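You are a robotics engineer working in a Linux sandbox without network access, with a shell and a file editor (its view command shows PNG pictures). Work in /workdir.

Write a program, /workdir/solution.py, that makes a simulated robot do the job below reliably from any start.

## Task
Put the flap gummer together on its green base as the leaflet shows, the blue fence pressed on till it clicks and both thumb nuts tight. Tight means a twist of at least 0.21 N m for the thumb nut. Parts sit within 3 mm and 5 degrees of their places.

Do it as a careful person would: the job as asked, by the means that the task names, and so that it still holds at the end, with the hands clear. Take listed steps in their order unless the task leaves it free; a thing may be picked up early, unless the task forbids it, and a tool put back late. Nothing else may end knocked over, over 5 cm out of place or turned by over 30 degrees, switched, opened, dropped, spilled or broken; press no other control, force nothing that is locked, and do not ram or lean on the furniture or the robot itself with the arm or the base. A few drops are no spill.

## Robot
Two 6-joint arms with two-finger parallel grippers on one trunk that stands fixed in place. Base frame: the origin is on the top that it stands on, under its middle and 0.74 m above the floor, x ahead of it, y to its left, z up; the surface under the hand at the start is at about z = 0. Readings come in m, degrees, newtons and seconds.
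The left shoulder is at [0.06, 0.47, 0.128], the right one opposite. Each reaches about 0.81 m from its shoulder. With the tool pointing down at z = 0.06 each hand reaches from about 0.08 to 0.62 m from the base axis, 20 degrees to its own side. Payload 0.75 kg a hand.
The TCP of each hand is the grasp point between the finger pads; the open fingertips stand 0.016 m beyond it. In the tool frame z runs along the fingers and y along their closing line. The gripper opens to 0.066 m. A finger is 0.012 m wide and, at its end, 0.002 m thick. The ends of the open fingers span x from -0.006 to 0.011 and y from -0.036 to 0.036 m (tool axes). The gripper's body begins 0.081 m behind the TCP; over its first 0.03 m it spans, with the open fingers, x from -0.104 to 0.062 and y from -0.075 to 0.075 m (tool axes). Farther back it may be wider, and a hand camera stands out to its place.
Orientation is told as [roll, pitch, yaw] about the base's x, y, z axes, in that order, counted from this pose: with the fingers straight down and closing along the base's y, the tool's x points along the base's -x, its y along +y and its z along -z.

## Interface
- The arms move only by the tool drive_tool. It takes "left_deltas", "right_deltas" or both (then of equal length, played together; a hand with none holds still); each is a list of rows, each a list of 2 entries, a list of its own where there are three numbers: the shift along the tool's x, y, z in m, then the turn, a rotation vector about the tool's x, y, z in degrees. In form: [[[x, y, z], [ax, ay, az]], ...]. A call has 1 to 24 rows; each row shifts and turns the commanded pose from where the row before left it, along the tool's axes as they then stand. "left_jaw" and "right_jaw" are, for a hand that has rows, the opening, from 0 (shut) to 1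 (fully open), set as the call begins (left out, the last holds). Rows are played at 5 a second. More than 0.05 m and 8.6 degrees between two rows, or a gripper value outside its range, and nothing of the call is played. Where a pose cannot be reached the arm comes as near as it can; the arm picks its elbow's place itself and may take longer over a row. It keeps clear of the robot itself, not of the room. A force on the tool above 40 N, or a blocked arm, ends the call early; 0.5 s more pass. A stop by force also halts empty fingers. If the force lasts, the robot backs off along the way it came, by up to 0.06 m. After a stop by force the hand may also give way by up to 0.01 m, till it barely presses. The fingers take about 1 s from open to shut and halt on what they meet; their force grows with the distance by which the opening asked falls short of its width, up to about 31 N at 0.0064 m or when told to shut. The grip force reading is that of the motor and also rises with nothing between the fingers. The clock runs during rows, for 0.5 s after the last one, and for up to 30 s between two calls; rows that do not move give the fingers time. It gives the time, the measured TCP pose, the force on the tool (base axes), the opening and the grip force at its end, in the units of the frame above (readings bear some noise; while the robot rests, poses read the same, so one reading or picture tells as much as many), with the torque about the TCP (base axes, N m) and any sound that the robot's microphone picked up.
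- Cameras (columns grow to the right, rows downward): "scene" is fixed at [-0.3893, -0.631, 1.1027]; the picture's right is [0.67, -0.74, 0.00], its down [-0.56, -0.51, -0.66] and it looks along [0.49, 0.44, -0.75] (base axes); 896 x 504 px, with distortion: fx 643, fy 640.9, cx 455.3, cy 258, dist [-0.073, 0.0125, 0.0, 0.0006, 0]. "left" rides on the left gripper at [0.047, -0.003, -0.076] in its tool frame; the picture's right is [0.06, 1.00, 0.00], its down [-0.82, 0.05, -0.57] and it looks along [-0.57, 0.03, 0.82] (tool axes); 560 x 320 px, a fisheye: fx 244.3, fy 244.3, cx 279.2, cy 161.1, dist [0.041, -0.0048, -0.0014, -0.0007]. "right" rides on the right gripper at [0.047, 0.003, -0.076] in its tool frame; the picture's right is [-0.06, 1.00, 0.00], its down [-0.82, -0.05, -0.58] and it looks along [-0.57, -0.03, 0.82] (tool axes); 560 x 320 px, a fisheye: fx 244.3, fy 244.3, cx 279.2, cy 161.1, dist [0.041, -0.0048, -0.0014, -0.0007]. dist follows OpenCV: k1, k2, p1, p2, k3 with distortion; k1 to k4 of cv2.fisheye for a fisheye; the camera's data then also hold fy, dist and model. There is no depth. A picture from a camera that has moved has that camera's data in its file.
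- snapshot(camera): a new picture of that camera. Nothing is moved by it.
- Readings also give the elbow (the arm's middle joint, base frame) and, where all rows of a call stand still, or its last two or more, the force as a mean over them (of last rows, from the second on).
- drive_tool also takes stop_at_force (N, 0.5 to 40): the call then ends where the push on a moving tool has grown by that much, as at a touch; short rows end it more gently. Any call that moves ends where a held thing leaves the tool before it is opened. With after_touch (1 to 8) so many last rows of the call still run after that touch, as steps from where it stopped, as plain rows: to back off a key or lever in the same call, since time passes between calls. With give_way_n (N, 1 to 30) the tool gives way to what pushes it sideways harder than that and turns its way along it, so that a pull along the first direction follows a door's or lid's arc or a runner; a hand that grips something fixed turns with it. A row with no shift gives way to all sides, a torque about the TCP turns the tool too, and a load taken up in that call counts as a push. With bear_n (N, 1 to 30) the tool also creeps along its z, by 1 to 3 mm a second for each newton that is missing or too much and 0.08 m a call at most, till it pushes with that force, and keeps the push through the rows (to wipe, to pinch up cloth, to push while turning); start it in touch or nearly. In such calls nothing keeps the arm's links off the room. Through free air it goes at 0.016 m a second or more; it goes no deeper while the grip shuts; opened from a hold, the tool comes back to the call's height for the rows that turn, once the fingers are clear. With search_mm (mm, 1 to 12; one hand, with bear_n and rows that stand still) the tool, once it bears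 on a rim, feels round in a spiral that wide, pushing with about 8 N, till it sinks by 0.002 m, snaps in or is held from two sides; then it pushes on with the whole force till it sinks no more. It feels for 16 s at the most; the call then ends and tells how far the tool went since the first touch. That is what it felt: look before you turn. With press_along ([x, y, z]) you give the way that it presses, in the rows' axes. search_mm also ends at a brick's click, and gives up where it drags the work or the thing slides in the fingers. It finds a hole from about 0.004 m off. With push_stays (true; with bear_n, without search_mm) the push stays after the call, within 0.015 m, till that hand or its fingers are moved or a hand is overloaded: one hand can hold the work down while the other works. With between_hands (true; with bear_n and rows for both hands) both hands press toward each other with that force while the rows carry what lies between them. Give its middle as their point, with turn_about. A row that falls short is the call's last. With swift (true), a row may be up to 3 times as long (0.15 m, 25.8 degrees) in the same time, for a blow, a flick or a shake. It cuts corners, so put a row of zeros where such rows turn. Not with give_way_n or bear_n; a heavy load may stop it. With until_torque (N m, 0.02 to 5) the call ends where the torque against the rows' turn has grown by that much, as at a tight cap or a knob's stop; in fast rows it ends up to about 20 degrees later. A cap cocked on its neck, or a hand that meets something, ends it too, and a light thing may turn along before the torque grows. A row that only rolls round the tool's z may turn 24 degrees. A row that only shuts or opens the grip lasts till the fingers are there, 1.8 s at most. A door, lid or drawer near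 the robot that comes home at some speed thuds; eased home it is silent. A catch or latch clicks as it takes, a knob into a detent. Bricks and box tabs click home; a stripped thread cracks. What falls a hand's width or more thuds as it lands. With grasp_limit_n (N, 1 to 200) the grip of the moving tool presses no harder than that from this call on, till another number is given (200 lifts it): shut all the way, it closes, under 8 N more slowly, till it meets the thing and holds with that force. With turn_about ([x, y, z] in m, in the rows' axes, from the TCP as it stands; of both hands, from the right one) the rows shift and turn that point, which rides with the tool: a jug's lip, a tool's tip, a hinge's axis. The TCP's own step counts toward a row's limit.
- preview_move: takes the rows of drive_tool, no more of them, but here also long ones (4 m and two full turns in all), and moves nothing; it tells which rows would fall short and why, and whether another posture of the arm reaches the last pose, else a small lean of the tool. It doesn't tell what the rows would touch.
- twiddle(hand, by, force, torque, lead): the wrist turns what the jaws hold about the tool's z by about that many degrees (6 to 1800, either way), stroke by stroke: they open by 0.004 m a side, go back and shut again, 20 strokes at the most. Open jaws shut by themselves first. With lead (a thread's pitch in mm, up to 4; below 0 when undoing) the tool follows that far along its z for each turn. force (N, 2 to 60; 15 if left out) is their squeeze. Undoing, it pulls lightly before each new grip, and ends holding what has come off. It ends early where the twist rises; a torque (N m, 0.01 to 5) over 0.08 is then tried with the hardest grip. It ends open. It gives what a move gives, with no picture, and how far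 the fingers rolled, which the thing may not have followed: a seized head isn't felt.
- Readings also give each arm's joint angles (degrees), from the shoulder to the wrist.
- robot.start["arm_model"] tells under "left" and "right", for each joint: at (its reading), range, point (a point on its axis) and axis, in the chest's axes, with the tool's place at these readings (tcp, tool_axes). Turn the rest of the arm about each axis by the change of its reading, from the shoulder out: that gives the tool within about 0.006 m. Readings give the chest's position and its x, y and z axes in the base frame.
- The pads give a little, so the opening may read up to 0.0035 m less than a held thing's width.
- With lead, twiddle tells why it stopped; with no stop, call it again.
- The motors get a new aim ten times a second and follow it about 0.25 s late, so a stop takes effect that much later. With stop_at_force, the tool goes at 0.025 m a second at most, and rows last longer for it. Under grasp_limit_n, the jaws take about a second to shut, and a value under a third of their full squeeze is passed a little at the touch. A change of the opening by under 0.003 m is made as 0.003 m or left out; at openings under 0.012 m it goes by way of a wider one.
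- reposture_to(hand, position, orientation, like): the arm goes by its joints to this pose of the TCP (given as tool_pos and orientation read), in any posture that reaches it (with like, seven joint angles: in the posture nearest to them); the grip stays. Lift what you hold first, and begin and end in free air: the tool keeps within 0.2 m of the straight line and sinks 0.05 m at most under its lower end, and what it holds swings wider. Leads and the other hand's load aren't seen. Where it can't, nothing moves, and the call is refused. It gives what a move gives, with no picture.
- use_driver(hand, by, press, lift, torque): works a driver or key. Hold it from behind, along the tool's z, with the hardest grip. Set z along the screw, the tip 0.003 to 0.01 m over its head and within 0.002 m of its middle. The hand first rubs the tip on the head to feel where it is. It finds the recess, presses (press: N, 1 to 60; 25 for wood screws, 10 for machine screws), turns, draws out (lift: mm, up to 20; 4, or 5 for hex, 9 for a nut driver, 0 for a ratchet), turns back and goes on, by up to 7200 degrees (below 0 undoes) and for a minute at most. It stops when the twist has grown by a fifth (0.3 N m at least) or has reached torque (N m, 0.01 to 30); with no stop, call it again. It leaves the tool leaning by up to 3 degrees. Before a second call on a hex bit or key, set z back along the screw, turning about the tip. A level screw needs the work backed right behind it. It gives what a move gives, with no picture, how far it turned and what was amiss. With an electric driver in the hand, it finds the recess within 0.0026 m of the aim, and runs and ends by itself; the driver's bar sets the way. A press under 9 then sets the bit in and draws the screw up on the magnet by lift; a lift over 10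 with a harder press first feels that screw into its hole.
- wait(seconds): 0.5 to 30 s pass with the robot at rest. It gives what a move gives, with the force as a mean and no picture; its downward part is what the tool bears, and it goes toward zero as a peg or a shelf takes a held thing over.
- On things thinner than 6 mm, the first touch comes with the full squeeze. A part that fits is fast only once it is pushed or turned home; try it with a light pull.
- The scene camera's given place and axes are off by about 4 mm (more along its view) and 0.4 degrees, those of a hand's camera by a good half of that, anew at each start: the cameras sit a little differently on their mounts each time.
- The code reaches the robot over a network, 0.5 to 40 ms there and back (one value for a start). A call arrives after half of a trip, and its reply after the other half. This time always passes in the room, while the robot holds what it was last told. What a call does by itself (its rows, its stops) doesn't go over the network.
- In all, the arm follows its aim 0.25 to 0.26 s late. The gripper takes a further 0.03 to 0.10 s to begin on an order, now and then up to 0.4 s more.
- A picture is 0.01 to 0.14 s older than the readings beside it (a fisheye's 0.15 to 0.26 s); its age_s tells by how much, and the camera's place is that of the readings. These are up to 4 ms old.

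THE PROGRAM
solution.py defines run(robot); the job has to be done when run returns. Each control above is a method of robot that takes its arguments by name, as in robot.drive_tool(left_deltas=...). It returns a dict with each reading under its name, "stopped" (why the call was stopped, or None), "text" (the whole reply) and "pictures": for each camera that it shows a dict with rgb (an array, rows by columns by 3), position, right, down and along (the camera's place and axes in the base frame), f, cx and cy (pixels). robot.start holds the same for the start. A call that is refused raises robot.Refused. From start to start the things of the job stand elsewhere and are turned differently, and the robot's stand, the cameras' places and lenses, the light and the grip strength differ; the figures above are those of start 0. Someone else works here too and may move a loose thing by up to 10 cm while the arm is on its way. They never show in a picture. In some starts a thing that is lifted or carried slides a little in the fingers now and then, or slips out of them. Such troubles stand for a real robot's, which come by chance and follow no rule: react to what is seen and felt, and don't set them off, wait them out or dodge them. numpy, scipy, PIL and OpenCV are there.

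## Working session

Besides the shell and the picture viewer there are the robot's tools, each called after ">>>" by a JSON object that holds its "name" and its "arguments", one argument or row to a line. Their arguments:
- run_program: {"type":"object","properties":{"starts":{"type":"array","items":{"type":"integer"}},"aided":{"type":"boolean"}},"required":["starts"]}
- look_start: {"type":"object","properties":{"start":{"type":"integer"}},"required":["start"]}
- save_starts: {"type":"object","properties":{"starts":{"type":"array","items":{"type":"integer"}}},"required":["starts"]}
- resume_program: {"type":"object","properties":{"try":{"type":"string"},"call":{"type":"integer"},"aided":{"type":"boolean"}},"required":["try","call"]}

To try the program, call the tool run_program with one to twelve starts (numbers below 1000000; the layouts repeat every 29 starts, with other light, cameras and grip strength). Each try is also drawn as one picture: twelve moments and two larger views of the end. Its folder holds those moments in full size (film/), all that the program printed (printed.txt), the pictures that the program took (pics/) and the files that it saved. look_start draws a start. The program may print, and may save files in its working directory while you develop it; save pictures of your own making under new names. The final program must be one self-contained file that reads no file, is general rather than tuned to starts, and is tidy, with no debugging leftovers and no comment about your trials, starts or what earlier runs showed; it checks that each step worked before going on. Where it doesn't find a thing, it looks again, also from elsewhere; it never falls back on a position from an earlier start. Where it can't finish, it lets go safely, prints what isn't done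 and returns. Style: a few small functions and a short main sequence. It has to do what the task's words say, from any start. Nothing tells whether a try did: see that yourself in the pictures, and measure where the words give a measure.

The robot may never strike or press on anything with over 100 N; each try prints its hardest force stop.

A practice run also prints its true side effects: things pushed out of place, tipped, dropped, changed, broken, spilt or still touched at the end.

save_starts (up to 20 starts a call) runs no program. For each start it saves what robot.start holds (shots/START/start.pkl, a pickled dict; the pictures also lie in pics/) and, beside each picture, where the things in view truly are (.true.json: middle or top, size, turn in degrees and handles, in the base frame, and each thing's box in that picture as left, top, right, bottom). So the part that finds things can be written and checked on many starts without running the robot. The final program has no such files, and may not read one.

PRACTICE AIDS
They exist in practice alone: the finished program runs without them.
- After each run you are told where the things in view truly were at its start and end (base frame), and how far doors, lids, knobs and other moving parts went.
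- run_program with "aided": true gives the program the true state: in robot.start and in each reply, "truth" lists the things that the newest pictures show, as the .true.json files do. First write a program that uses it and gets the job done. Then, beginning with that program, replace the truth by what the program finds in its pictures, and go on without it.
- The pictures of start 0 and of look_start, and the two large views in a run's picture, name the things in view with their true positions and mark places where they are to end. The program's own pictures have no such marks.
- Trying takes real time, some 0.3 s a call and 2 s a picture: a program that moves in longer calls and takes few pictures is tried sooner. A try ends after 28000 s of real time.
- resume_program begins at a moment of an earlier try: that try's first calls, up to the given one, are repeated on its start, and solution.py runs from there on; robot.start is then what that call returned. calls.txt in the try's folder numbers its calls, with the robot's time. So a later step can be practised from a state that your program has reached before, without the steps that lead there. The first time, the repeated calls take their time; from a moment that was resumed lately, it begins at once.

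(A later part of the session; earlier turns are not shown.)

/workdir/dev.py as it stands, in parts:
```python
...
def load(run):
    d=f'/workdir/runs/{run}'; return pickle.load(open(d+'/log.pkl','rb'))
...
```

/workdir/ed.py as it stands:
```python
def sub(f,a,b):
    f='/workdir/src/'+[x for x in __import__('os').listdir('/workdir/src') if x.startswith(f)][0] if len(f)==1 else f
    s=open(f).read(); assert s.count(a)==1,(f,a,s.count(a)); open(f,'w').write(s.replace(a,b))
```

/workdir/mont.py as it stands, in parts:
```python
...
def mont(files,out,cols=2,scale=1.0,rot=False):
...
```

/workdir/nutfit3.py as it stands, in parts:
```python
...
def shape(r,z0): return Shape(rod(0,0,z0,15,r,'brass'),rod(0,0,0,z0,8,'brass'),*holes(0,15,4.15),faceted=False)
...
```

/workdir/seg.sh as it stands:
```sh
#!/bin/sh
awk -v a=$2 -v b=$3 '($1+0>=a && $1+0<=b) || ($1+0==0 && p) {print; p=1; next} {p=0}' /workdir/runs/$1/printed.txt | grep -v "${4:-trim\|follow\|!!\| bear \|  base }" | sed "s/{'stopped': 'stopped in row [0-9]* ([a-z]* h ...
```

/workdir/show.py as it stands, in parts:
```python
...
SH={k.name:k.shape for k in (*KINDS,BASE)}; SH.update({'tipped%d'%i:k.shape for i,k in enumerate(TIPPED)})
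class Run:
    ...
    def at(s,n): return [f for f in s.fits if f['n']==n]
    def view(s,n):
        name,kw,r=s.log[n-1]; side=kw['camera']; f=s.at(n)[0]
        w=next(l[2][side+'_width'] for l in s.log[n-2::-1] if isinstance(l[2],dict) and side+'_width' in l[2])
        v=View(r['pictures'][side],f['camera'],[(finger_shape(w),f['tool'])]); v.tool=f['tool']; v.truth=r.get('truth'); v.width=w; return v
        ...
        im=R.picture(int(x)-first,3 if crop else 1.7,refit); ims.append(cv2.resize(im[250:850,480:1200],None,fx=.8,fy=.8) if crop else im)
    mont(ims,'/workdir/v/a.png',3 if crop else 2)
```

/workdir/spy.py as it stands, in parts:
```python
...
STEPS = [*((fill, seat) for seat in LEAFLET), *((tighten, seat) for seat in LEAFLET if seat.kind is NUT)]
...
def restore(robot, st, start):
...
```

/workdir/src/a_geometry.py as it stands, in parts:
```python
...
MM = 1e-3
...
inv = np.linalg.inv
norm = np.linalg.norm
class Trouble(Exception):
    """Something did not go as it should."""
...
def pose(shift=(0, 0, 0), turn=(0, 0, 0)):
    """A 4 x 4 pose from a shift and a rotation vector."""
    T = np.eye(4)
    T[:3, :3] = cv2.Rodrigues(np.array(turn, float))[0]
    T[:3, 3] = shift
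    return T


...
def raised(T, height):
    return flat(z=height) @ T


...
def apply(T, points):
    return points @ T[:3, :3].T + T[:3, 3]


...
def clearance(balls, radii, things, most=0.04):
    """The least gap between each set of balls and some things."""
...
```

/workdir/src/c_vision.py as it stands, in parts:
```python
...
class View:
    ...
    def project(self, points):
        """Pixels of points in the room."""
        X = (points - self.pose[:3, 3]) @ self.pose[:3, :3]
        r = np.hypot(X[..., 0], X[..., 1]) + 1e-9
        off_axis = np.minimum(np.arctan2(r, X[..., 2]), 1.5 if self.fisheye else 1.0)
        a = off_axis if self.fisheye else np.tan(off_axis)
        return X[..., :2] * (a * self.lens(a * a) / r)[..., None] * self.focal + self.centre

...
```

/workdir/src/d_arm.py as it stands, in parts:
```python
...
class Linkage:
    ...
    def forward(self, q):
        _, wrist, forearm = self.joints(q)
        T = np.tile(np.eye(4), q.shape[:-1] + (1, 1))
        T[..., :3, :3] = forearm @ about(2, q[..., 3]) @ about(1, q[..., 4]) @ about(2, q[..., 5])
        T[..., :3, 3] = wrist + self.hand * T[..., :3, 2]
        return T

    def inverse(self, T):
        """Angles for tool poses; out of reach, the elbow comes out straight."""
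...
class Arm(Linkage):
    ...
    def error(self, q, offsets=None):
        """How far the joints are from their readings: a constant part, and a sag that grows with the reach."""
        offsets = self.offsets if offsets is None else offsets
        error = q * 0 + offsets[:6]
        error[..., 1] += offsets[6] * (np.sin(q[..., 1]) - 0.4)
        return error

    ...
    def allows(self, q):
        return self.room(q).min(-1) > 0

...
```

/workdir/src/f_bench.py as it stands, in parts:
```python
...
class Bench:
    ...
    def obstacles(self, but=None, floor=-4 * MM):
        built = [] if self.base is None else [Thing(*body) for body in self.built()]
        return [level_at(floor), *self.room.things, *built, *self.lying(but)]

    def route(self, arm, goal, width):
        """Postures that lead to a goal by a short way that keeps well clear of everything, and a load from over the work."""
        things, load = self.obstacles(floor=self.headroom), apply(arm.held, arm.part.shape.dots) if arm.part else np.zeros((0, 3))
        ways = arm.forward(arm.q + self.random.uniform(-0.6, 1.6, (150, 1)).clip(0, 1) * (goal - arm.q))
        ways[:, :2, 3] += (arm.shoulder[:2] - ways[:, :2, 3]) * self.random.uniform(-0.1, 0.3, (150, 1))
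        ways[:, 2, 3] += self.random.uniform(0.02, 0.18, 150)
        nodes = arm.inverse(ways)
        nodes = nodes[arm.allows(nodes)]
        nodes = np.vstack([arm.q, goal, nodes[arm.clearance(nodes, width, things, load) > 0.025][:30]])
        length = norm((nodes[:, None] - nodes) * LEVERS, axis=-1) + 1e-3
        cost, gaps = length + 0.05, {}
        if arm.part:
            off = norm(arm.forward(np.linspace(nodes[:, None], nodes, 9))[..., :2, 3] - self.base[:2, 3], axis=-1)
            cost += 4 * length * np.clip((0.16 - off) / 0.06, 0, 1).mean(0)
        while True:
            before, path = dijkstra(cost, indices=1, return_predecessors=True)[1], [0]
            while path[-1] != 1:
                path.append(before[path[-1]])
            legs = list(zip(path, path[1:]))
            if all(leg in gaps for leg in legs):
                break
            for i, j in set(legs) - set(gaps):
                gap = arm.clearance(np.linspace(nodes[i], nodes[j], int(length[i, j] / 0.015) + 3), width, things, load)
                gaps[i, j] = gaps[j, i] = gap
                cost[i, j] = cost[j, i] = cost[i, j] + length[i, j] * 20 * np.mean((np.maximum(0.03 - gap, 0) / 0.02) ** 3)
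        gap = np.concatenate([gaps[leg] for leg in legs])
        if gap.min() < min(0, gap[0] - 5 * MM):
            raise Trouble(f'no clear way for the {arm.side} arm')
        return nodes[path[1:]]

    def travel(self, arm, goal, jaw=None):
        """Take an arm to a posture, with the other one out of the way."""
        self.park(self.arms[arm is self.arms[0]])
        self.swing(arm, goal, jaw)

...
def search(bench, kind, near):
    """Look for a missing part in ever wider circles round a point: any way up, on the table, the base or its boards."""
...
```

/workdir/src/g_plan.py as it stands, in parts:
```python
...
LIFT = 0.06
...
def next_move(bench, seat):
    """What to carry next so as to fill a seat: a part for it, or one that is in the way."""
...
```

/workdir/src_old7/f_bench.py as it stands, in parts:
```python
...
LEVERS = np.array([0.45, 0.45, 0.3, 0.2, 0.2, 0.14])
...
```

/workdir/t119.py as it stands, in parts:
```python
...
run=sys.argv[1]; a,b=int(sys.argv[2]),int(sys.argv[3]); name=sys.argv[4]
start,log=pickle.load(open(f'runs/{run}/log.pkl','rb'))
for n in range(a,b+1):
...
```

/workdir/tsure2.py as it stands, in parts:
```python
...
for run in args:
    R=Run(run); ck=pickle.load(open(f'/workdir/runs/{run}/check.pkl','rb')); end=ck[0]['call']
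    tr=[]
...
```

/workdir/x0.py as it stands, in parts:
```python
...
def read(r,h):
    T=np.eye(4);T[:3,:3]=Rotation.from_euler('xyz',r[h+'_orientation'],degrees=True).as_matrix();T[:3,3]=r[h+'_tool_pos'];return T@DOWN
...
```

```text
truly, at the end (base frame, m): paste pan middle [0.262, 0.0, 0.023], turned -90.0 degrees; bearing block middle [0.262, -0.072, 0.03], turned 90.0 degrees; bearing block middle [0.262, 0.072, 0.03], turned 90.0 degrees; bearing block middle [0.262, 0.072, 0.067], turned 90.0 degrees; bearing block middle [0.262, -0.072, 0.067], turned -90.0 degrees; gumming roller middle [0.262, -0.008, 0.044], turned -90.0 degrees; rubber roller middle [0.262, -0.001, 0.08], turned -90.0 degrees; feed board middle [0.202, 0.0, 0.062], turned -90.0 degrees; delivery board middle [0.322, 0.0, 0.057], turned 90.0 degrees; bearing cap middle [0.262, 0.072, 0.093], turned -90.0 degrees; bearing cap middle [0.262, -0.072, 0.093], turned 90.0 degrees; tie bar middle [0.281, 0.001, 0.106], turned -90.0 degrees; paper fence middle [0.202, 0.058, 0.07], turned -90.0 degrees; thumb nut middle [0.282, 0.072, 0.118], turned 77.0 degrees; thumb nut middle [0.281, -0.072, 0.118], turned -23.0 degrees; letter g block middle [0.327, -0.425, 0.012], turned -83.0 degrees
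5 0.1 | -0.0 -0.1 0.0]
1019 !! drive_tool F [1.2, 2.7, 2.5] {'stopped': 'stopped in row 19 (right hand): the torque grew by the amount asked; the commanded pose is now the measured one', 'stopped in row 19 (right hand)': 'the torque grew by the amount asked; the commanded pose is now the measured one'}
1020   stroke 86.0 -0.02 0.0294 True
1021    opened [0.1 0.5 0.3 | -0.1 0.0 0.0] 0.1
1026 MOVE tighten nut right score 0 turn
1031    base 0.73 566 [0.5 0.5 -0.1 | 0.2 -0.2 -0.2]
1031    nut 0.74 [0.5 0.5 0.6 | -0.0 0.0 0.0] aim [-1.4 -2.2 25.9 | 0.3 0.4 0.0]
1033    base 0.77 518 [0.7 0.4 -0.4 | 0.2 -0.1 -0.2]
1033    nut 0.75 [-0.0 0.3 -0.4 | -0.0 -0.0 -0.0] aim [0.1 -0.3 18.0 | -0.0 0.1 -0.0]
1035    base 0.79 499 [0.8 -0.0 -0.2 | 0.1 -0.2 -0.2]
1035    nut 0.73 [0.1 0.1 -0.4 | 0.0 0.0 0.0] aim [0.2 0.9 -1.1 | 0.1 0.0 0.0]
1044   twists [0.2  0.24 0.15 0.14 0.05 0.23 0.31 0.35] idle 0.05 w 0.0294  22.2
1045    opened [-0.8 -0.1 -0.0 | -0.0 -0.2 0.9] 0.1
                                                                                                                                                                                                                                                                                                                                                                                                                                                                                                                                                                                                                                                                                                                                                                                                                                                                                                                                                                                                                                                                                                                                                                                                                                                                                                                                                                                                                                                                                       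                                                                     cpu 145 calls 1051 peak MB 342

start 143: the program ran to its end; ended at 898 s after 605 calls; force stops 0; side effects: none; picture: runs/052_start143/film.png
truly, at the start (base frame, m): paste pan middle [0.433, 0.287, 0.011], turned -97.0 degrees; bearing block middle [0.461, 0.155, 0.018], turned 80.0 degrees; bearing block middle [0.312, -0.211, 0.018], turned 81.0 degrees; bearing block middle [0.425, -0.134, 0.018], turned 62.0 degrees; bearing block middle [0.126, 0.032, 0.018], turned 145.0 degrees; gumming roller middle [0.142, 0.283, 0.019], turned -106.0 degrees; rubber roller middle [0.123, 0.122, 0.018], turned 11.0 degrees; feed board middle [0.63, 0.398, 0.01], turned 87.0 degrees; delivery board middle [0.336, 0.515, 0.005], turned -82.0 degrees; bearing cap middle [0.463, -0.226, 0.008], turned -5.0 degrees; bearing cap middle [0.452, 0.022, 0.008], turned 146.0 degrees; tie bar middle [0.504, 0.33, 0.005], turned 94.0 degrees; paper fence middle [0.446, -0.313, 0.008], turned -89.0 degrees; thumb nut middle [0.169, -0.185, 0.008], turned -157.0 degrees; thumb nut middle [0.515, -0.274, 0.008], turned 93.0 degrees; blue spacer middle [0.277, -0.365, 0.01], turned -89.0 degrees
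truly, at the end (base frame, m): paste pan middle [0.312, 0.049, 0.023], turned -90.0 degrees; bearing block middle [0.269, 0.549, 0.028], turned -115.0 degrees; bearing block middle [0.276, 0.075, 0.077], turned -90.0 degrees; bearing block middle [0.312, 0.122, 0.03], turned 90.0 degrees; gumming roller middle [0.312, 0.04, 0.044], turned -90.0 degrees; rubber roller middle [0.123, 0.122, 0.018], turned 11.0 degrees; feed board middle [0.254, 0.049, 0.064], turned -90.0 degrees; delivery board middle [0.372, 0.051, 0.057], turned -90.0 degrees; bearing cap middle [0.463, -0.226, 0.008], turned -5.0 degrees; tie bar middle [0.504, 0.33, 0.005], turned 94.0 degrees; paper fence middle [0.257, 0.107, 0.072], turned 90.0 degrees; thumb nut middle [0.169, -0.185, 0.008], turned -157.0 degrees; thumb nut middle [0.515, -0.274, 0.008], turned 93.0 degrees; letter f block middle [0.383, -0.44, 0.012], turned -92.0 degrees; letter g block middle [0.377, -0.375, 0.012], turned -83.0 degrees; blue spacer middle [0.277, -0.365, 0.01], turned -89.0 degrees
t score -3.3 relay grip [4.3 0.0 42.3 | 63.0 0.0 168.6] from [257.6 552.6 0.1 | 0.0 0.0 159.1] to [371.2 420.1 17.6 | -100.2 -16.3 -130.6]
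no clear way for the left arm
 596 MOVE bearing block* left score -3.3 relay grip [4.3 0.0 42.3 | 63.0 0.0 168.6] from [257.6 552.6 0.1 | 0.0 0.0 159.1] to [454.4 266.2 17.6 | -0.8 -75.0 -1.1]
no clear way for the left arm
 599 MOVE bearing block* left score -3.3 relay grip [4.3 0.0 42.3 | 63.0 0.0 168.6] from [257.6 552.6 0.1 | 0.0 0.0 159.1] to [226.1 532.1 17.6 | 93.5 -25.6 121.9]
no clear way for the left arm
 602 MOVE bearing block* left score -3.3 relay grip [4.3 0.0 42.3 | 63.0 0.0 168.6] from [257.6 552.6 0.1 | 0.0 0.0 159.1] to [393.8 558.9 17.6 | 62.1 -55.5 80.9]
no clear way for the left arm
giving up on the bearing block; not done: fill bearing block, fill bearing block, fill rubber roller, fill bearing cap, fill bearing cap, fill tie bar, fill thumb nut, fill thumb nut, tighten thumb nut, tighten thumb nut
                                                                                                                                                                                                                                                                                                                                                                                                                                                                                                                                                                                                                                                                                                                                                                                                                                                                                                                                                                                                                                                                                                                                                                                                                                                                                                                                                                                                                                                                                                                                                            cpu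 137 calls 605 peak MB 349
```

```bash
cd /workdir && cat > drops.py <<'E'
import sys,pickle,glob,re,numpy as np
for d in sorted(glob.glob(f'runs/{sys.argv[1]}*/printed.txt')):
    L=open(d).read().split('\n'); st,log=pickle.load(open(d.replace('printed.txt','log.pkl'),'rb')); print('==',d.split('/')[1])
    base=[l for l in L if ' base [' in l][0]; print('   ',base)
    for i,l in enumerate(L):
        if 'DROPPED' in l or ('!!' in l and 'left the tool' in l):
            n=int(l.split()[0]); mv=[x for x in L[:i] if 'MOVE' in x][-1]; w=int([x for x in L[:i] if ' width ' in x][-1].split()[0])
            name=re.search(r'MOVE (.*?)\*? (left|right)',mv); side=name[2]; name=name[1]
            r=log[n-1][2]; r0=log[w-1][2]; p=np.array(r[side+'_tool_pos'])
            before=[t['centre'] for t in r0['truth'] if t['name']==name]
            after=[]
            for k in range(n+2,min(n+14,len(log))):
                after=[t for t in log[k][2]['truth'] if t['name']==name and min(np.linalg.norm(np.array(t['centre'])-b) for b in before)>0.002]
                if after: break
            nxt=next((x for x in L[i+2:] if 'MOVE' in x or not x[:4].strip().isdigit()),'')
            print(n,'real' if '!!' in l else '    ',name,'tool',(p*1e3).round(),[((np.array(t['centre'])*1e3).round().tolist(),t['tilt']) for t in after],'->',re.sub(r'grip.*from','',nxt)[:90])
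        elif l.strip() and not l[:4].strip().isdigit() and 'practice' not in l and 'cpu' not in l and 'left the tool' not in l: print('        ',l[:70])
E
python drops.py 052
```

```text
== 052_start132
      84 base [266.1 -2.4 0.0 | 0.0 0.0 -0.5]
134      bearing block tool [338.  -3. 130.] [([252.0, -4.0, 38.0], 99)] -> no hand can take the bearing block
         no hand can take the bearing block
         no hand can take the bearing block
         no hand can take the bearing block
         no hand can take the bearing block
         there is no room to take the gumming roller that way
         the gumming roller has slid off its guides
         the gumming roller has slid off its guides
420      gumming roller tool [427. 346. 136.] [([412.0, 284.0, 19.0], 41)] ->  429 MOVE gumming roller left score -0.2 seat  [418.9 288.0 18.1 | -3.9 -1.8 -130.1] to [2
         the gumming roller has slid off its guides
         the gumming roller has slid off its guides
         giving up on the gumming roller; not done: fill gumming roller, fill f
== 052_start133
      93 base [314.7 50.2 0.0 | 0.0 0.0 0.7]
111      paste pan tool [157. 237.  82.] [([144.0, 172.0, 11.0], 0)] ->  126 MOVE paste pan left score -4.9 seat  [130.0 209.9 -8.2 | 0.0 0.0 88.8] to [314.7 50.2
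         the paste pan is not where it was
288 real feed board tool [253.  44. 109.] [([123.0, 67.0, 6.0], 175)] ->  301 MOVE feed board* right score -17.4 relay  [125.4 67.7 0.0 | 0.0 0.0 117.7] to [105.2 
511 real bearing block tool [196. -12. 100.] [([199.0, -14.0, 25.0], 14)] ->  535 MOVE bearing block left score -0.2 seat  [202.1 -14.2 1.5 | 0.0 0.0 11.4] to [313.4 1
         the bearing block has been moved
         the bearing cap is not where it was
739      bearing cap tool [328. -35. 171.] [([353.0, -5.0, 70.0], 180)] ->  750 MOVE bearing cap right score -17.9 seat  [358.9 -2.0 61.9 | 0.0 0.0 163.6] to [315.8 
         the fingers missed the bearing cap
         the bearing cap is not where it was
== 052_start134
      83 base [252.6 -1.2 0.0 | 0.0 0.0 0.2]
320      paper fence tool [380.  30. 107.] [([411.0, 23.0, 7.0], 90)] ->  331 MOVE paper fence* right score -4.2 relay  [402.0 20.3 0.0 | 0.0 0.0 5.1] to [254.9 -2
         the paper fence is not where it was
         the paper fence does not go onto its guides
         the base does not show as it should
         the paper fence does not go onto its guides
         the base does not show as it should
         giving up on the paper fence; not done: fill paper fence, fill bearing
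== 052_start135
      97 base [321.5 47.9 0.0 | 0.0 0.0 -0.0]
136      paste pan tool [398. 152. 230.] [([429.0, 238.0, 11.0], 0)] ->  144 MOVE paste pan left score -2.0 seat  [434.9 237.4 0.0 | 0.0 0.0 100.2] to [321.5 47.9
227      bearing block tool [308. -64. 247.] [([289.0, -131.0, 24.0], 90)] ->  250 MOVE bearing block right score -1.7 seat  [378.3 -113.6 0.7 | 0.0 0.0 150.0] to [321.
261 real bearing block tool [ 366. -114.  101.] [([347.0, -108.0, 9.0], 90)] ->  271 MOVE bearing block right score -2.6 seat  [577.0 -225.8 0.0 | 0.0 0.0 28.4] to [321.6
355      feed board tool [253.  68. 131.] [([63.0, 92.0, 10.0], 0)] -> no hand can take the feed board
         no hand can take the feed board
537      bearing block tool [ 467. -135.  115.] [([406.0, -172.0, 9.0], 90)] ->  546 MOVE bearing block* right score -4.8 relay  [304.5 -133.8 2.4 | 0.0 0.0 65.3] to [412
782      bearing cap tool [186. -65. 103.] [([183.0, -69.0, 8.0], 0)] ->  791 MOVE bearing cap right score -4.8 relay  [193.4 -70.3 0.0 | 0.0 0.0 139.0] to [189.4 
931 real thumb nut tool [191.  20.  30.] [([184.0, 27.0, 8.0], 0)] ->  941 MOVE thumb nut left score -0.1 seat  [195.1 24.8 0.0 | 0.0 0.0 55.8] to [341.6 120.5 
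== 052_start136
      93 base [268.6 -3.6 0.0 | 0.0 0.0 -0.3]
         the paste pan is not where it was
147      paste pan tool [259.  79. 231.] [([208.0, 212.0, 46.0], 0)] -> no paste pan is to be seen
         no paste pan is to be seen
542      gumming roller tool [212. 116. 331.] [([-85.0, 379.0, 18.0], 97)] -> no hand can take the gumming roller
         no hand can take the gumming roller
         no hand can take the gumming roller
         no hand can take the gumming roller
         no hand can take the gumming roller
         no hand can take the gumming roller
         giving up on the gumming roller; not done: fill gumming roller, fill f
== 052_start137
      84 base [318.4 48.9 0.0 | 0.0 0.0 -1.1]
127      bearing block tool [326. 129. 192.] [([241.0, 169.0, 16.0], 76)] ->  236 MOVE bearing block right score -5.9 relay  [327.1 -276.7 0.0 | 0.0 0.0 3.8] to [207.1
316      bearing block tool [292. -68. 284.] [([179.0, -143.0, 18.0], 180)] ->  326 MOVE bearing block right score -1.7 seat  [182.8 -141.3 0.3 | 0.0 0.0 28.1] to [315.6
         the gumming roller does not sit right
         the gumming roller does not go onto its guides
568      gumming roller tool [337. 509. 110.] [([339.0, 434.0, 19.0], 171)] ->  577 MOVE gumming roller left score -1.0 seat  [340.3 438.7 18.1 | -1.4 -3.3 -46.3] to [31
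666      delivery board tool [487. 243. 182.] [([470.0, 285.0, 12.0], 5)] ->  675 MOVE delivery board left score -0.0 seat  [481.2 284.5 1.0 | 0.0 0.0 120.0] to [377.6
778      bearing block tool [196.  85.  96.] [([155.0, 46.0, 18.0], 0)] ->  796 MOVE bearing block left score -1.1 seat  [161.9 49.0 0.0 | 0.0 0.0 90.5] to [318.2 12
         the bearing block is not where it was
         no hand can take the bearing block
         no hand can take the bearing block
998      bearing block tool [320. -11. 196.] [([343.0, 25.0, 69.0], 56)] -> no bearing block is to be seen
         no bearing block is to be seen
         the bearing block does not go onto its guides
         giving up on the bearing block; not done: fill bearing block, fill rub
== 052_start138
      98 base [310.2 149.0 0.0 | 0.0 0.0 0.3]
201      bearing block tool [287.   3. 200.] [([280.0, -30.0, 18.0], 0)] ->  212 MOVE bearing block left score -1.7 seat  [276.6 -33.7 0.0 | 0.0 0.0 148.7] to [310.3 
466      bearing block tool [307.  49. 209.] [([286.0, 5.0, 28.0], 90)] ->  474 MOVE bearing block* right score -2.3 relay  [284.6 3.4 0.0 | 0.0 0.0 -19.4] to [72.5 
         the bearing block has been moved
721      thumb nut tool [284. -25.  86.] [([301.0, -48.0, 8.0], 0)] ->  733 MOVE thumb nut left score -2.8 seat  [299.1 -49.7 0.0 | 0.0 0.0 0.1] to [328.1 220.7 
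782      thumb nut tool [364. 100. 164.] [([242.0, -1080.0, 11.0], 89)] -> no thumb nut is to be seen
         no thumb nut is to be seen
         no thumb nut is to be seen
         no thumb nut is to be seen
         no thumb nut is to be seen
         no thumb nut is to be seen
         giving up on the thumb nut; not done: fill thumb nut, tighten thumb nu
== 052_start139
      90 base [265.6 -1.3 0.0 | 0.0 0.0 0.2]
136      bearing block tool [284.  77. 203.] [([-5.0, 113.0, 9.0], 90)] ->  158 MOVE bearing block right score -6.7 relay  [432.7 -9.2 0.0 | 0.0 0.0 27.6] to [393.2 
237      bearing block tool [ 321. -176.  241.] [([256.0, -158.0, 18.0], 180), ([280.0, -212.0, 18.0], 0)] ->  245 MOVE bearing block right score -1.7 seat  [288.8 -209.6 0.6 | 0.0 0.0 77.3] to [266.1
322      gumming roller tool [263.  -6. 163.] [([145.0, -11.0, 25.0], 36)] ->  336 MOVE gumming roller right score -1.6 seat  [141.2 -5.0 18.1 | -0.5 -3.7 -14.5] to [26
         the right arm does not reach
         no hand can take the bearing block
         no hand can take the bearing block
         no hand can take the bearing block
         no hand can take the bearing block
         no hand can take the bearing block
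         no hand can take the bearing block
         giving up on the bearing block; not done: fill bearing block, fill rub
== 052_start140
      91 base [319.8 50.9 0.0 | 0.0 0.0 -0.9]
352      paper fence tool [262. 118. 117.] [([163.0, 94.0, 8.0], 180)] ->  361 MOVE paper fence left score -5.5 relay  [171.7 95.6 0.0 | 0.0 0.0 20.9] to [180.3 52.
         the paper fence does not go onto its guides
         the paper fence does not go onto its guides
         the paper fence does not go onto its guides
         the paper fence does not go onto its guides
         the paper fence does not go onto its guides
         giving up on the paper fence; not done: fill paper fence, fill bearing
== 052_start141
      95 base [309.5 50.3 0.0 | 0.0 0.0 0.5]
177      bearing block tool [351. -92. 208.] [([360.0, -172.0, 28.0], 90)] ->  185 MOVE bearing block* right score -3.9 relay  [355.1 -172.4 0.0 | -0.0 -0.0 -129.6] to 
339      delivery board tool [445. 148. 128.] [([493.0, 239.0, 15.0], 0)] ->  349 MOVE delivery board left score -0.0 seat  [489.8 241.1 7.5 | 0.0 0.0 97.2] to [368.9 
399      paper fence tool [ 210. -102.   80.] [([156.0, -139.0, 8.0], 0)] ->  409 MOVE paper fence right score -6.8 relay  [152.2 -137.9 0.0 | 0.0 0.0 80.2] to [165.0 
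518      bearing block tool [ 204. -103.   93.] [([191.0, -20.0, 9.0], 90), ([312.0, 122.0, 67.0], 0)] ->  533 MOVE bearing block* left score -16.5 relay  [186.2 -19.2 0.3 | 0.0 0.0 116.7] to [412
703      bearing cap tool [304. -46. 243.] [([252.0, -107.0, 8.0], 0)] ->  713 MOVE bearing cap right score -2.9 seat  [248.8 -105.4 0.0 | 0.0 0.0 7.6] to [308.3 -2
765      tie bar tool [359.  64. 173.] [([445.0, 135.0, 5.0], 0)] ->  774 MOVE tie bar left score -1.0 seat  [439.4 133.4 0.0 | 0.0 0.0 90.9] to [325.6 50.5 10
817      thumb nut tool [456. 104.  85.] [([442.0, 120.0, 8.0], 0)] ->  826 MOVE thumb nut left score -0.0 seat  [434.4 120.6 -0.0 | 0.0 0.0 0.1] to [325.2 122.5
872      thumb nut tool [ 283. -117.  275.] [([287.0, -125.0, 8.0], 0)] ->  880 MOVE thumb nut right score -0.7 seat  [283.0 -126.4 0.0 | 0.0 0.0 0.3] to [325.9 -21.
== 052_start142
      87 base [259.2 -0.3 0.0 | 0.0 0.0 -0.1]
103      paper fence tool [253. 166.  81.] [([230.0, 153.0, 8.0], 0)] ->  113 MOVE paste pan left score -2.2 seat  [367.2 157.3 2.3 | 0.0 0.0 59.8] to [259.2 -0.3 
161      bearing block tool [234. 131. 285.] [([216.0, 185.0, 9.0], 90)] ->  170 MOVE bearing block right score -7.4 relay  [227.6 -161.4 0.0 | 0.0 0.0 -5.2] to [385.
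379      paper fence tool [328. 157. 107.] [([322.0, 161.0, 8.0], 0)] ->  388 MOVE paper fence left score -0.2 seat  [314.6 162.8 0.0 | 0.0 0.0 2.5] to [198.0 59.3
         the paper fence is not where it was
506      bearing block tool [116. 164.  92.] [([48.0, 122.0, 9.0], 90)] ->  515 MOVE bearing block* left score -4.1 relay  [45.6 123.9 0.0 | 0.0 0.0 69.4] to [350.9 
749      thumb nut tool [412.  53.  81.] [([428.0, -39.0, 8.0], 180)] ->  762 MOVE thumb nut left score -5.9 relay  [420.6 -35.1 0.0 | 0.0 0.0 92.9] to [401.9 63.1
== 052_start143
      90 base [310.6 55.8 0.0 | 0.0 0.0 1.4]
133      bearing block tool [326. 121. 204.] [([518.0, 169.0, 28.0], 90)] ->  166 MOVE bearing block left score -4.2 seat  [124.6 33.8 0.0 | 0.0 0.0 56.7] to [309.3 12
342      paper fence tool [182.  44.  76.] [([159.0, -107.0, 8.0], 0)] ->  356 MOVE paper fence right score -6.0 relay  [160.7 -105.2 0.0 | 0.0 0.0 57.2] to [171.3 
455      bearing block tool [329. 116. 196.] [([276.0, 75.0, 77.0], 21)] ->  558 MOVE bearing block* left score -22.1 relay  [516.4 176.6 0.1 | 0.0 0.0 -1.0] to [254.
         no clear way for the left arm
         no clear way for the left arm
         no clear way for the left arm
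         no clear way for the left arm
         no clear way for the left arm
         giving up on the bearing block; not done: fill bearing block, fill bea
```

```bash
cd /workdir && ./seg.sh 052_start134 296 560 'trim\|follow\|!!\| bear \|  base \|pushed\|lowered\|opened\|grasp miss' | head -70
```

```text
 302   check base 0.86 part 0.95 0.89 212 [0.2 -0.9 0.9 | 0.1 -0.3 0.1]
 302 MOVE paper fence right score -5.3 relay grip [-0.7 0.0 21.4 | 20.4 0.0 178.8] from [159.9 -149.0 0.0 | 0.0 0.0 136.3] to [389.3 28.2 0.0 | -0.0 -0.0 -117.0]
 314    width 12.8 [-0.4 -0.0 -1.1 | -0.0 0.1 0.0]
 316    held 0.86 111 [-0.4 -0.0 -0.5 | 0.0 -0.5 0.2]
 320 DROPPED paper fence [375.9 22.5 102.8 | -95.4 140.0 9.9]
dropped for practice
 326    seems 1 0.66 [402.0 20.3 0.0 | 0.0 0.0 5.1]
 331 MOVE paper fence* right score -4.2 relay grip [-0.0 -3.1 19.7 | 26.6 -26.6 87.1] from [402.0 20.3 0.0 | 0.0 0.0 5.1] to [254.9 -223.9 7.7 | -23.3 95.3 -124.2]
 336    attitudes [0.0, 0.81]
 347    width 43.3 [0.2 0.0 0.3 | -0.0 0.1 0.0]
 349    held 0.78 143 [-0.0 -0.0 0.3 | 0.1 2.1 -0.2]
 352    held 0.99 178 [0.1 -0.1 0.5 | 0.1 1.2 -0.1]
 363    seems 0 0.90 [260.4 -230.7 0.0 | 0.0 0.0 28.8]
 366 MOVE paper fence right score -5.3 relay grip [-5.2 0.0 20.0 | -20.4 -0.0 178.8] from [260.4 -230.7 0.0 | 0.0 0.0 28.8] to [397.0 12.6 0.0 | 0.0 0.0 94.8]
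 369    attitudes [0.99, 0.66]
the paper fence is not where it was
 378    seems 0 0.95 [260.5 -162.4 0.0 | 0.0 0.0 28.8]
 381 MOVE paper fence right score -5.7 relay grip [-0.7 0.0 21.4 | 20.4 0.0 178.8] from [260.5 -162.4 0.0 | 0.0 0.0 28.8] to [393.6 31.1 0.0 | -0.0 -0.0 -107.1]
 384    attitudes [0.96, 0.79]
 393    width 12.8 [-1.3 -0.0 0.3 | -0.0 -0.2 0.0]
 395    held 0.85 107 [-1.3 -0.1 0.6 | -0.1 -0.9 0.3]
 398    held 0.82 104 [-1.2 -0.1 0.5 | -0.0 -1.1 0.2]
 408 MOVE paper fence left score -0.5 seat grip [3.0 0.0 20.0 | 0.0 0.0 0.0] from [394.3 31.7 -1.8 | -0.0 -0.0 -107.1] to [193.4 56.2 62.0 | 0.0 0.0 0.1]
 413    attitudes [0.96, 0.8]
 421    width 12.8 [-0.0 0.0 -1.5 | 0.0 -0.0 0.0]
 423    held 0.87 126 [0.4 0.2 -1.7 | 0.1 -1.0 0.1]
 426    held 0.81 119 [0.5 0.1 -2.1 | 0.0 -1.0 0.1]
 426   over entry [1.2 -1.6 26.6 | -0.1 0.7 0.1]
 428    held 0.83 121 [0.5 0.0 -2.1 | 0.0 -0.8 -0.0]
 428   over entry [1.0 -0.7 6.1 | 0.1 0.2 -0.2]
 429   dipped [1.3 0.2 -5.2 | 1.2 0.5 -0.3] F [-0.1, 0.0, 0.5] 
 439    held 0.83 122 [0.5 0.0 -2.1 | 0.0 -0.8 0.0]
 439   over entry [-1.2 -1.2 21.6 | -0.6 -0.2 -0.3]
 441    held 0.77 112 [0.5 0.0 -2.2 | 0.0 -0.7 -0.0]
 441   over entry [-1.1 -0.4 6.8 | -0.2 0.2 0.3]
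 446   dipped [0.6 0.8 -2.6 | 1.0 0.3 -0.2] F [-3.0, 8.3, 7.9] 
 449    held 0.80 118 [0.5 0.0 -2.2 | 0.0 -0.7 0.1]
 449   over entry [-1.0 -1.0 20.5 | -0.1 0.3 0.1]
 451    held 0.78 110 [0.6 0.0 -2.3 | 0.0 -0.6 0.1]
 451   over entry [-1.4 -2.8 6.2 | 0.1 -0.5 -0.0]
 453   dipped [-0.4 -0.3 -4.6 | 1.7 -0.5 0.2] F [1.2, 1.5, 2.5] 
the paper fence does not go onto its guides
 466    held 0.82 117 [0.2 0.1 -1.7 | -0.0 -0.5 0.1]
 474 MOVE paper fence left score -0.3 seat grip [-3.0 0.0 20.0 | 0.0 0.0 180.0] from [268.0 424.0 -0.8 | 0.0 0.0 -34.2] to [193.4 56.2 62.0 | 0.0 0.0 0.1]
 477    attitudes [0.96, 0.77]
 485    width 12.8 [0.2 0.0 -0.3 | 0.0 -0.1 0.0]
 487    held 0.82 117 [0.1 0.1 -0.5 | -0.0 0.0 -0.1]
 490    held 1.00 143 [0.3 0.1 -0.7 | 0.0 -0.2 -0.1]
 490   over entry [0.0 0.7 25.0 | -0.3 0.2 0.3]
 492    held 0.99 139 [0.3 0.1 -0.8 | 0.0 -0.1 -0.1]
 492   over entry [1.6 0.2 4.3 | -0.6 -0.4 0.3]
 498   dipped [0.1 1.1 -7.7 | 0.7 0.4 -0.0] F [-2.0, 2.2, 0.5] 
 509    held 0.99 141 [0.3 0.1 -0.8 | 0.0 -0.2 -0.0]
 509   over entry [-0.1 -0.0 20.3 | -0.1 0.4 -0.6]
 511    held 1.00 142 [0.3 0.1 -0.8 | -0.0 -0.1 -0.0]
 511   over entry [1.4 -0.5 5.3 | 0.1 0.1 0.1]
 514   dipped [0.4 0.9 -3.0 | 1.2 0.7 -0.1] F [-2.4, 5.4, 5.4] 
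 522    held 0.99 141 [0.3 0.1 -0.8 | 0.0 -0.2 0.0]
the base does not show as it should
 526    held 0.80 113 [0.2 0.1 -0.8 | 0.0 -0.4 0.1]
 535 MOVE paper fence left score -1.5 seat grip [5.2 0.0 20.0 | 0.0 13.0 0.0] from [349.0 180.0 -0.3 | 0.0 0.0 85.9] to [193.4 56.2 62.0 | 0.0 0.0 0.1]
 538    attitudes [0.98, 0.56]
 546    width 12.8 [0.8 0.0 -0.8 | 0.0 0.1 0.0]
 548    held 0.92 125 [1.0 0.2 -1.1 | 0.0 -0.6 0.1]
 551    held 0.81 113 [1.2 0.0 -1.6 | -0.0 -0.7 0.1]
 551   over entry [1.0 1.4 24.6 | 0.3 0.2 0.0]
 553    held 0.83 114 [1.3 0.0 -1.7 | 0.0 -0.6 0.0]
 553   over entry [0.7 -2.5 5.2 | 0.1 -0.2 0.4]
 555   dipped [0.4 0.7 -3.9 | 1.9 0.3 0.1] F [-0.3, 1.4, 1.1] 
```

View /workdir/runs/052_start134/film.png

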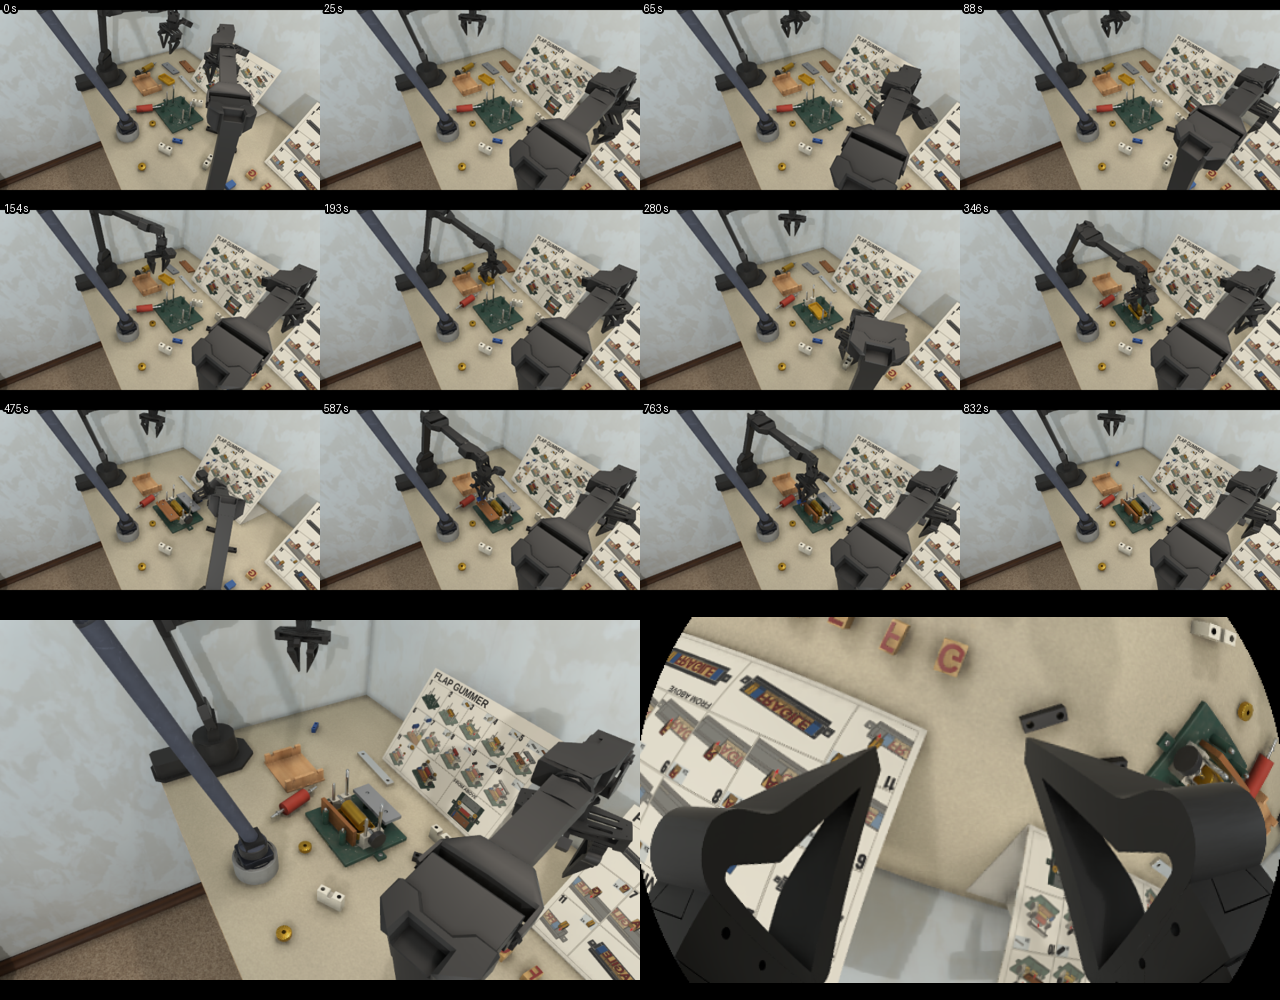

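```bash
cd /workdir && cat > crop.py <<'E'
"""crop.py name RUN n n RUN n ...: raw crops round a fitted part"""
from show import *
name=sys.argv[1]; ims=[]
for x in sys.argv[2:]:
    if '_' in x: R=Run(x); continue
    n=int(x); v=R.view(n); f=max([f for f in R.at(n) if name in f['bodies'][0][0] or (name=='any')],key=lambda f:f['share'])
    sh=SH[f['bodies'][0][0]]; p=v.project(apply(f['pose'],sh.ends[:,0])); c=(p.min(0)+p.max(0))/2; h=max(np.ptp(p,axis=0).max()*.7,25)
    im=cv2.getRectSubPix((200*v.image[...,::-1].clip(0,1.35)**.7).astype(np.uint8),(int(2*h),int(2*h)),tuple(map(float,c)))
    im=cv2.rotate(cv2.resize(im,(300,300),interpolation=cv2.INTER_CUBIC),cv2.ROTATE_180); cv2.putText(im,str(n),(8,24),0,.8,(0,255,255),2); ims.append(im)
mont(ims,'/workdir/v/a.png',5)
E
grep -n "follow\|MOVE" runs/052_start140/printed.txt | awk '$2>=330 && $2<420' | cut -c1-100; ./seg.sh 052_start134 305 312 xx | grep follow; ./seg.sh 052_start134 336 346 xx | grep follow;./seg.sh 052_start134 384 392 xx | grep follow
```

```text
223: 333 MOVE paper fence left score -0.6 seat grip [4.0 0.0 20.1 | 0.0 6.0 0.0] from [175.6 4.2 0.8
224: 338    follow 0.84 0.94 86 [0.5 -0.5 -0.4 | -0.0 0.1 -0.1]
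225: 340    follow 0.88 0.83 116 [0.2 1.0 -1.0 | 0.0 0.2 0.0]
226: 342    follow 0.87 0.76 139 [0.2 0.4 -0.0 | 0.0 0.1 -0.1]
234: 361 MOVE paper fence left score -5.5 relay grip [0.0 3.0 20.0 | 0.0 0.0 90.0] from [171.7 95.6 
236: 365    follow 0.94 0.82 108 [-1.0 0.1 -1.1 | 0.3 -0.1 0.2]
237: 367    follow 0.94 0.76 139 [-0.0 -0.1 -0.2 | 0.6 -0.1 0.0]
238: 369    follow 0.94 0.70 159 [0.1 0.0 0.4 | 0.6 -0.0 -0.0]
249: 385 MOVE paper fence left score -0.2 seat grip [3.0 0.0 20.0 | 0.0 0.0 0.0] from [179.1 51.5 -0
251: 389    follow 0.98 0.96 104 [0.8 -1.1 -0.1 | 0.1 0.2 -0.2]
252: 391    follow 0.99 0.93 138 [-0.1 0.5 0.1 | 0.0 0.3 0.0]
253: 393    follow 0.95 0.86 154 [0.1 0.0 0.0 | -0.1 0.1 -0.1]
 307    follow 1.00 0.89 151 [-1.7 -0.3 -0.9 | -0.2 -0.0 -0.5]
 309    follow 1.00 0.88 147 [-0.5 1.1 -0.6 | -0.0 -0.2 -0.0]
 311    follow 1.00 0.84 210 [0.4 -0.6 1.0 | -0.3 -0.3 0.1]
 337    follow 0.92 0.84 144 [1.1 0.8 -2.0 | 0.0 0.1 -3.7]
 339    follow 0.96 0.80 181 [0.2 -0.2 0.4 | 0.1 -0.1 -0.3]
 341    follow 0.87 0.78 185 [-0.6 0.1 0.2 | -0.3 -0.1 -0.3]
 385    follow 0.97 0.97 147 [0.1 -0.9 -0.4 | -0.1 -0.1 -0.7]
 387    follow 0.91 0.95 135 [-0.1 0.0 -0.7 | -0.0 -0.3 -0.0]
 389    follow 0.88 0.95 150 [-0.0 -0.1 0.8 | 0.2 -0.4 -0.0]
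```

```bash
cd /workdir && sed -i "s/if name in f\['bodies'\]\[0\]\[0\] or (name=='any')/if name in (f['bodies'][0][0] or '') or (name=='any')/" crop.py && python crop.py any 052_start140 338 340 342 367 369 391 393 052_start134 307 309 311 337 339 341 387 389
```

```text
(no output)
```

View /workdir/v/a.png

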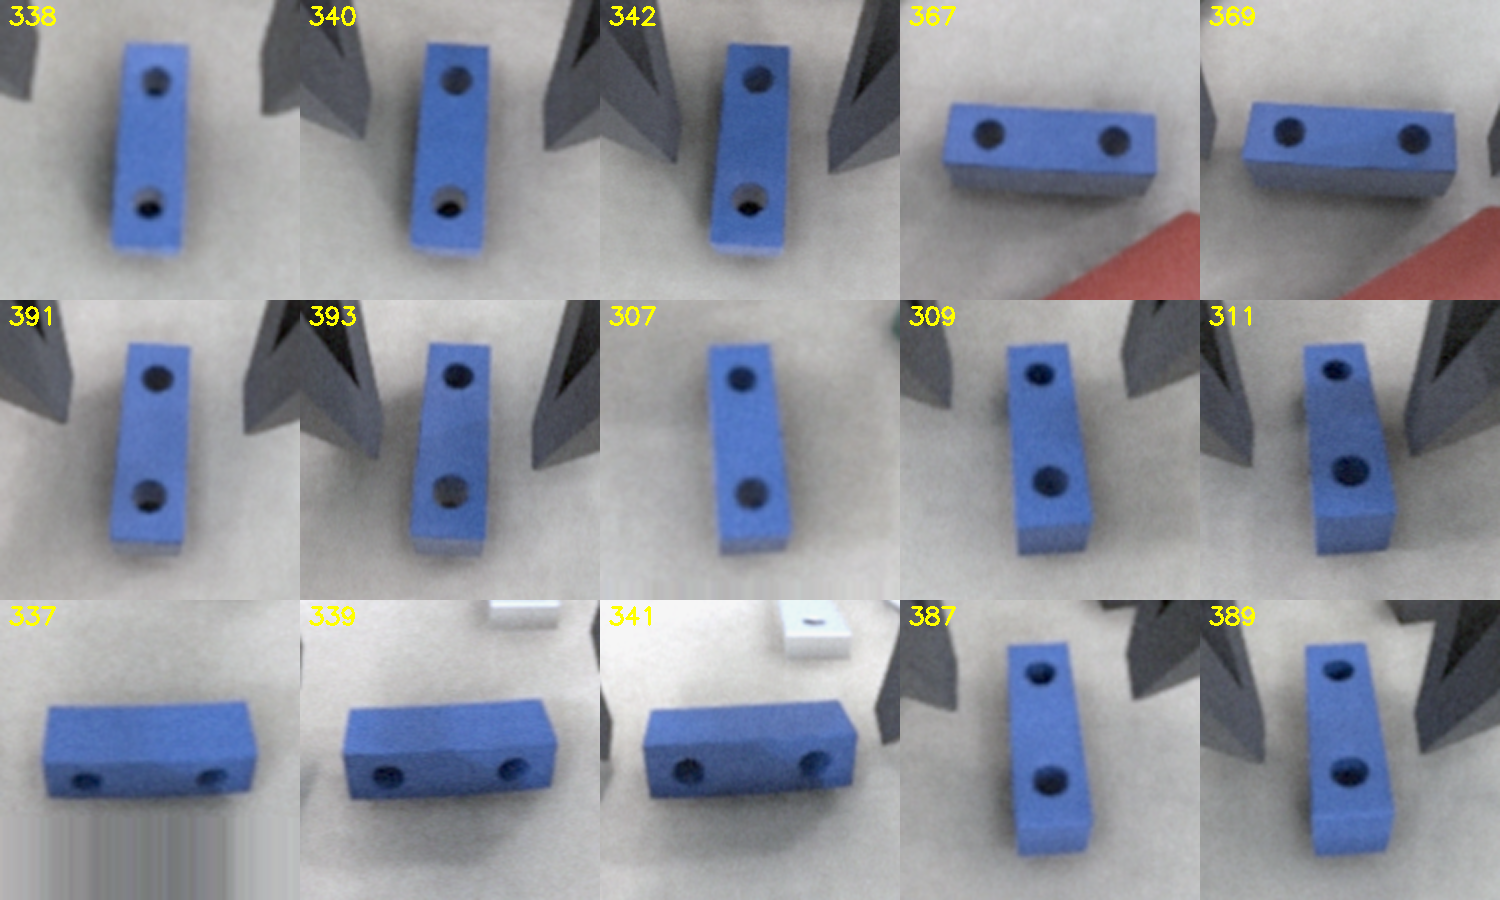

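```bash
cd /workdir && python - <<'E'
from ed import sub
s=open('src/f_bench.py').read()
a=s.index("    def route("); b=s.index("    def travel(")
new='''    def waypoints(self, arm, goal, count=400):
        """Random postures about the straight way to a goal."""
        tools = arm.forward(arm.q + self.random.uniform(-0.4, 1.4, (count, 1)).clip(0, 1) * (goal - arm.q))
        tools[:, :2, 3] += (arm.shoulder[:2] - tools[:, :2, 3]) * self.random.uniform(-0.1, 0.35, (count, 1))
        tools[:, 2, 3] += self.random.uniform(-0.08, 0.18, count)
        q = arm.inverse(tools)
        return q[arm.allows(q)]

    def hazard(self, arm, postures):
        """How bad it would be to lose a part in these postures: it is best carried low, and not over the work."""
        tools = arm.forward(postures)[..., :3, 3]
        return 15 * np.maximum(tools[..., 2] - 0.09, 0) + np.clip(8 - 50 * norm((tools - self.base[:3, 3])[..., :2], axis=-1), 0, 3)

    def route(self, arm, goal, width):
        """Postures that lead to a goal by a short way that keeps well clear of everything."""
        things, load = self.obstacles(floor=self.headroom), apply(arm.held, arm.part.shape.dots) if arm.part else np.zeros((0, 3))
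        nodes = self.waypoints(arm, goal)
        nodes = np.vstack([arm.q, goal, nodes[arm.clearance(nodes, width, things, load) > 0.022][:70]])
        length = norm((nodes[:, None] - nodes) * LEVERS, axis=-1) + 1e-3
        cost, gaps = length + 0.05, {}
        if arm.part:
            cost *= 1 + self.hazard(arm, np.linspace(nodes[:, None], nodes, 7)).mean(0)
        while True:
            before, path = dijkstra(cost, indices=1, return_predecessors=True)[1], [0]
            while path[-1] != 1:
                path.append(before[path[-1]])
            legs = list(zip(path, path[1:]))
            if all(leg in gaps for leg in legs):
                break
            for i, j in set(legs) - set(gaps):
                gap = arm.clearance(np.linspace(nodes[i], nodes[j], int(length[i, j] / 0.015) + 3), width, things, load)
                gaps[i, j] = gaps[j, i] = gap
                cost[i, j] = cost[j, i] = cost[i, j] * (1 + 20 * np.mean((np.maximum(0.03 - gap, 0) / 0.02) ** 3))
        gap = np.concatenate([gaps[leg] for leg in legs])
        if gap.min() < min(0, gap[0] - 5 * MM):
            raise Trouble(f'no clear way for the {arm.side} arm')
        return nodes[path[1:]]

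'''
open('src/f_bench.py','w').write(s[:a]+new+s[b:])
E
cat > troute.py <<'E'
"""troute.py SRC: routes of the recorded carries"""
import sys,glob,re,pickle,time
G={}
exec(''.join(open(f).read() for f in sorted(glob.glob(sys.argv[1]+'/*.py')))+open('spy.py').read(),G); globals().update({k:v for k,v in G.items() if k[:2]!='__'})
class R: Refused=Exception
cases=[]
import os
if not os.path.exists('routes.pkl'):
    for run in ['051_start119','051_start122','051_start124','051_start127','051_start130','051_start131']:
        start,log=pickle.load(open(f'runs/{run}/log.pkl','rb')); ck=pickle.load(open(f'runs/{run}/check.pkl','rb'))
        for k in range(15):
            if k not in ck: continue
            st=ck[k]; r=R(); r.start=[x[2] for x in log[:st['call']] if x[0]=='drive_tool'][-1]; b=restore(r,st,start)
            m=next_move(b,STEPS[k][1]); kind=m.part.kind
            if m.rake is not None: continue
            a=m.arm; held=inv(kind.grips[m.grip]); q0=a.inverse(raised(m.part.pose@kind.turns[m.turn]@kind.grips[m.grip],LIFT)); q1=a.inverse(raised(m.goal@inv(held),m.seat.hover if m.seat else LIFT))
            cases.append((run,k,a.side,b.parts.index(m.part),held,q0,q1,kind.widths[m.grip],bool(m.seat)))
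    pickle.dump(cases,open('routes.pkl','wb'))
rows=[]; last=None
for run,k,side,pi,held,q0,q1,w,seat in pickle.load(open('routes.pkl','rb')):
    if run!=last: start,log=pickle.load(open(f'runs/{run}/log.pkl','rb')); ck=pickle.load(open(f'runs/{run}/check.pkl','rb')); last=run
    st=ck[k]; r=R(); r.start=[x[2] for x in log[:st['call']] if x[0]=='drive_tool'][-1]; b=restore(r,st,start)
    a=b.arms[side=='right']; a.read=q0-a.error(q0); a.part=b.parts[pi]; a.held=held; t=time.time()
    try: q=np.vstack([a.q,b.route(a,q1,w)])
    except Trouble as e: print(run,k,e); continue
    t=time.time()-t
    s=np.r_[0,np.cumsum(norm(np.diff(q,axis=0)*LEVERS,axis=1))]; Q=np.array([np.interp(np.arange(0,s[-1],.01),s,c) for c in q.T]).T; P=a.forward(Q)[:,:3,3]
    gap=a.clearance(Q,w,b.obstacles(floor=0.035),apply(held,a.part.shape.dots)).min()
    rows.append((seat,s[-1],len(q)-1,P[:,2].mean(),P[:,2].max(),(norm(P[:,:2]-b.base[:2,3],axis=1)<.11).sum()*.01,(P[:,2]>.125).sum()*.01,gap,t))
rows=np.array(rows)
for seat in (0,1): x=rows[rows[:,0]==seat]; print('seat' if seat else 'relay',len(x),'length legs meanz maxz over high gap time',x[:,1:].mean(0).round(3),'min gap',np.sort(x[:,7])[:5].round(3))
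E
python troute.py src_old13; python troute.py src
```

```text
relay 31 length legs meanz maxz over high gap time [0.434 1.613 0.115 0.14  0.055 0.137 0.024 0.102] min gap [0.013 0.019 0.02  0.021 0.022]
seat 52 length legs meanz maxz over high gap time [0.571 2.115 0.165 0.214 0.173 0.438 0.019 0.246] min gap [0.003 0.004 0.008 0.009 0.01 ]
relay 31 length legs meanz maxz over high gap time [0.486 1.871 0.097 0.107 0.012 0.043 0.024 0.184] min gap [0.013 0.02  0.021 0.023 0.023]
seat 52 length legs meanz maxz over high gap time [0.62  2.481 0.146 0.186 0.144 0.355 0.019 0.635] min gap [0.003 0.004 0.009 0.01  0.011]
```

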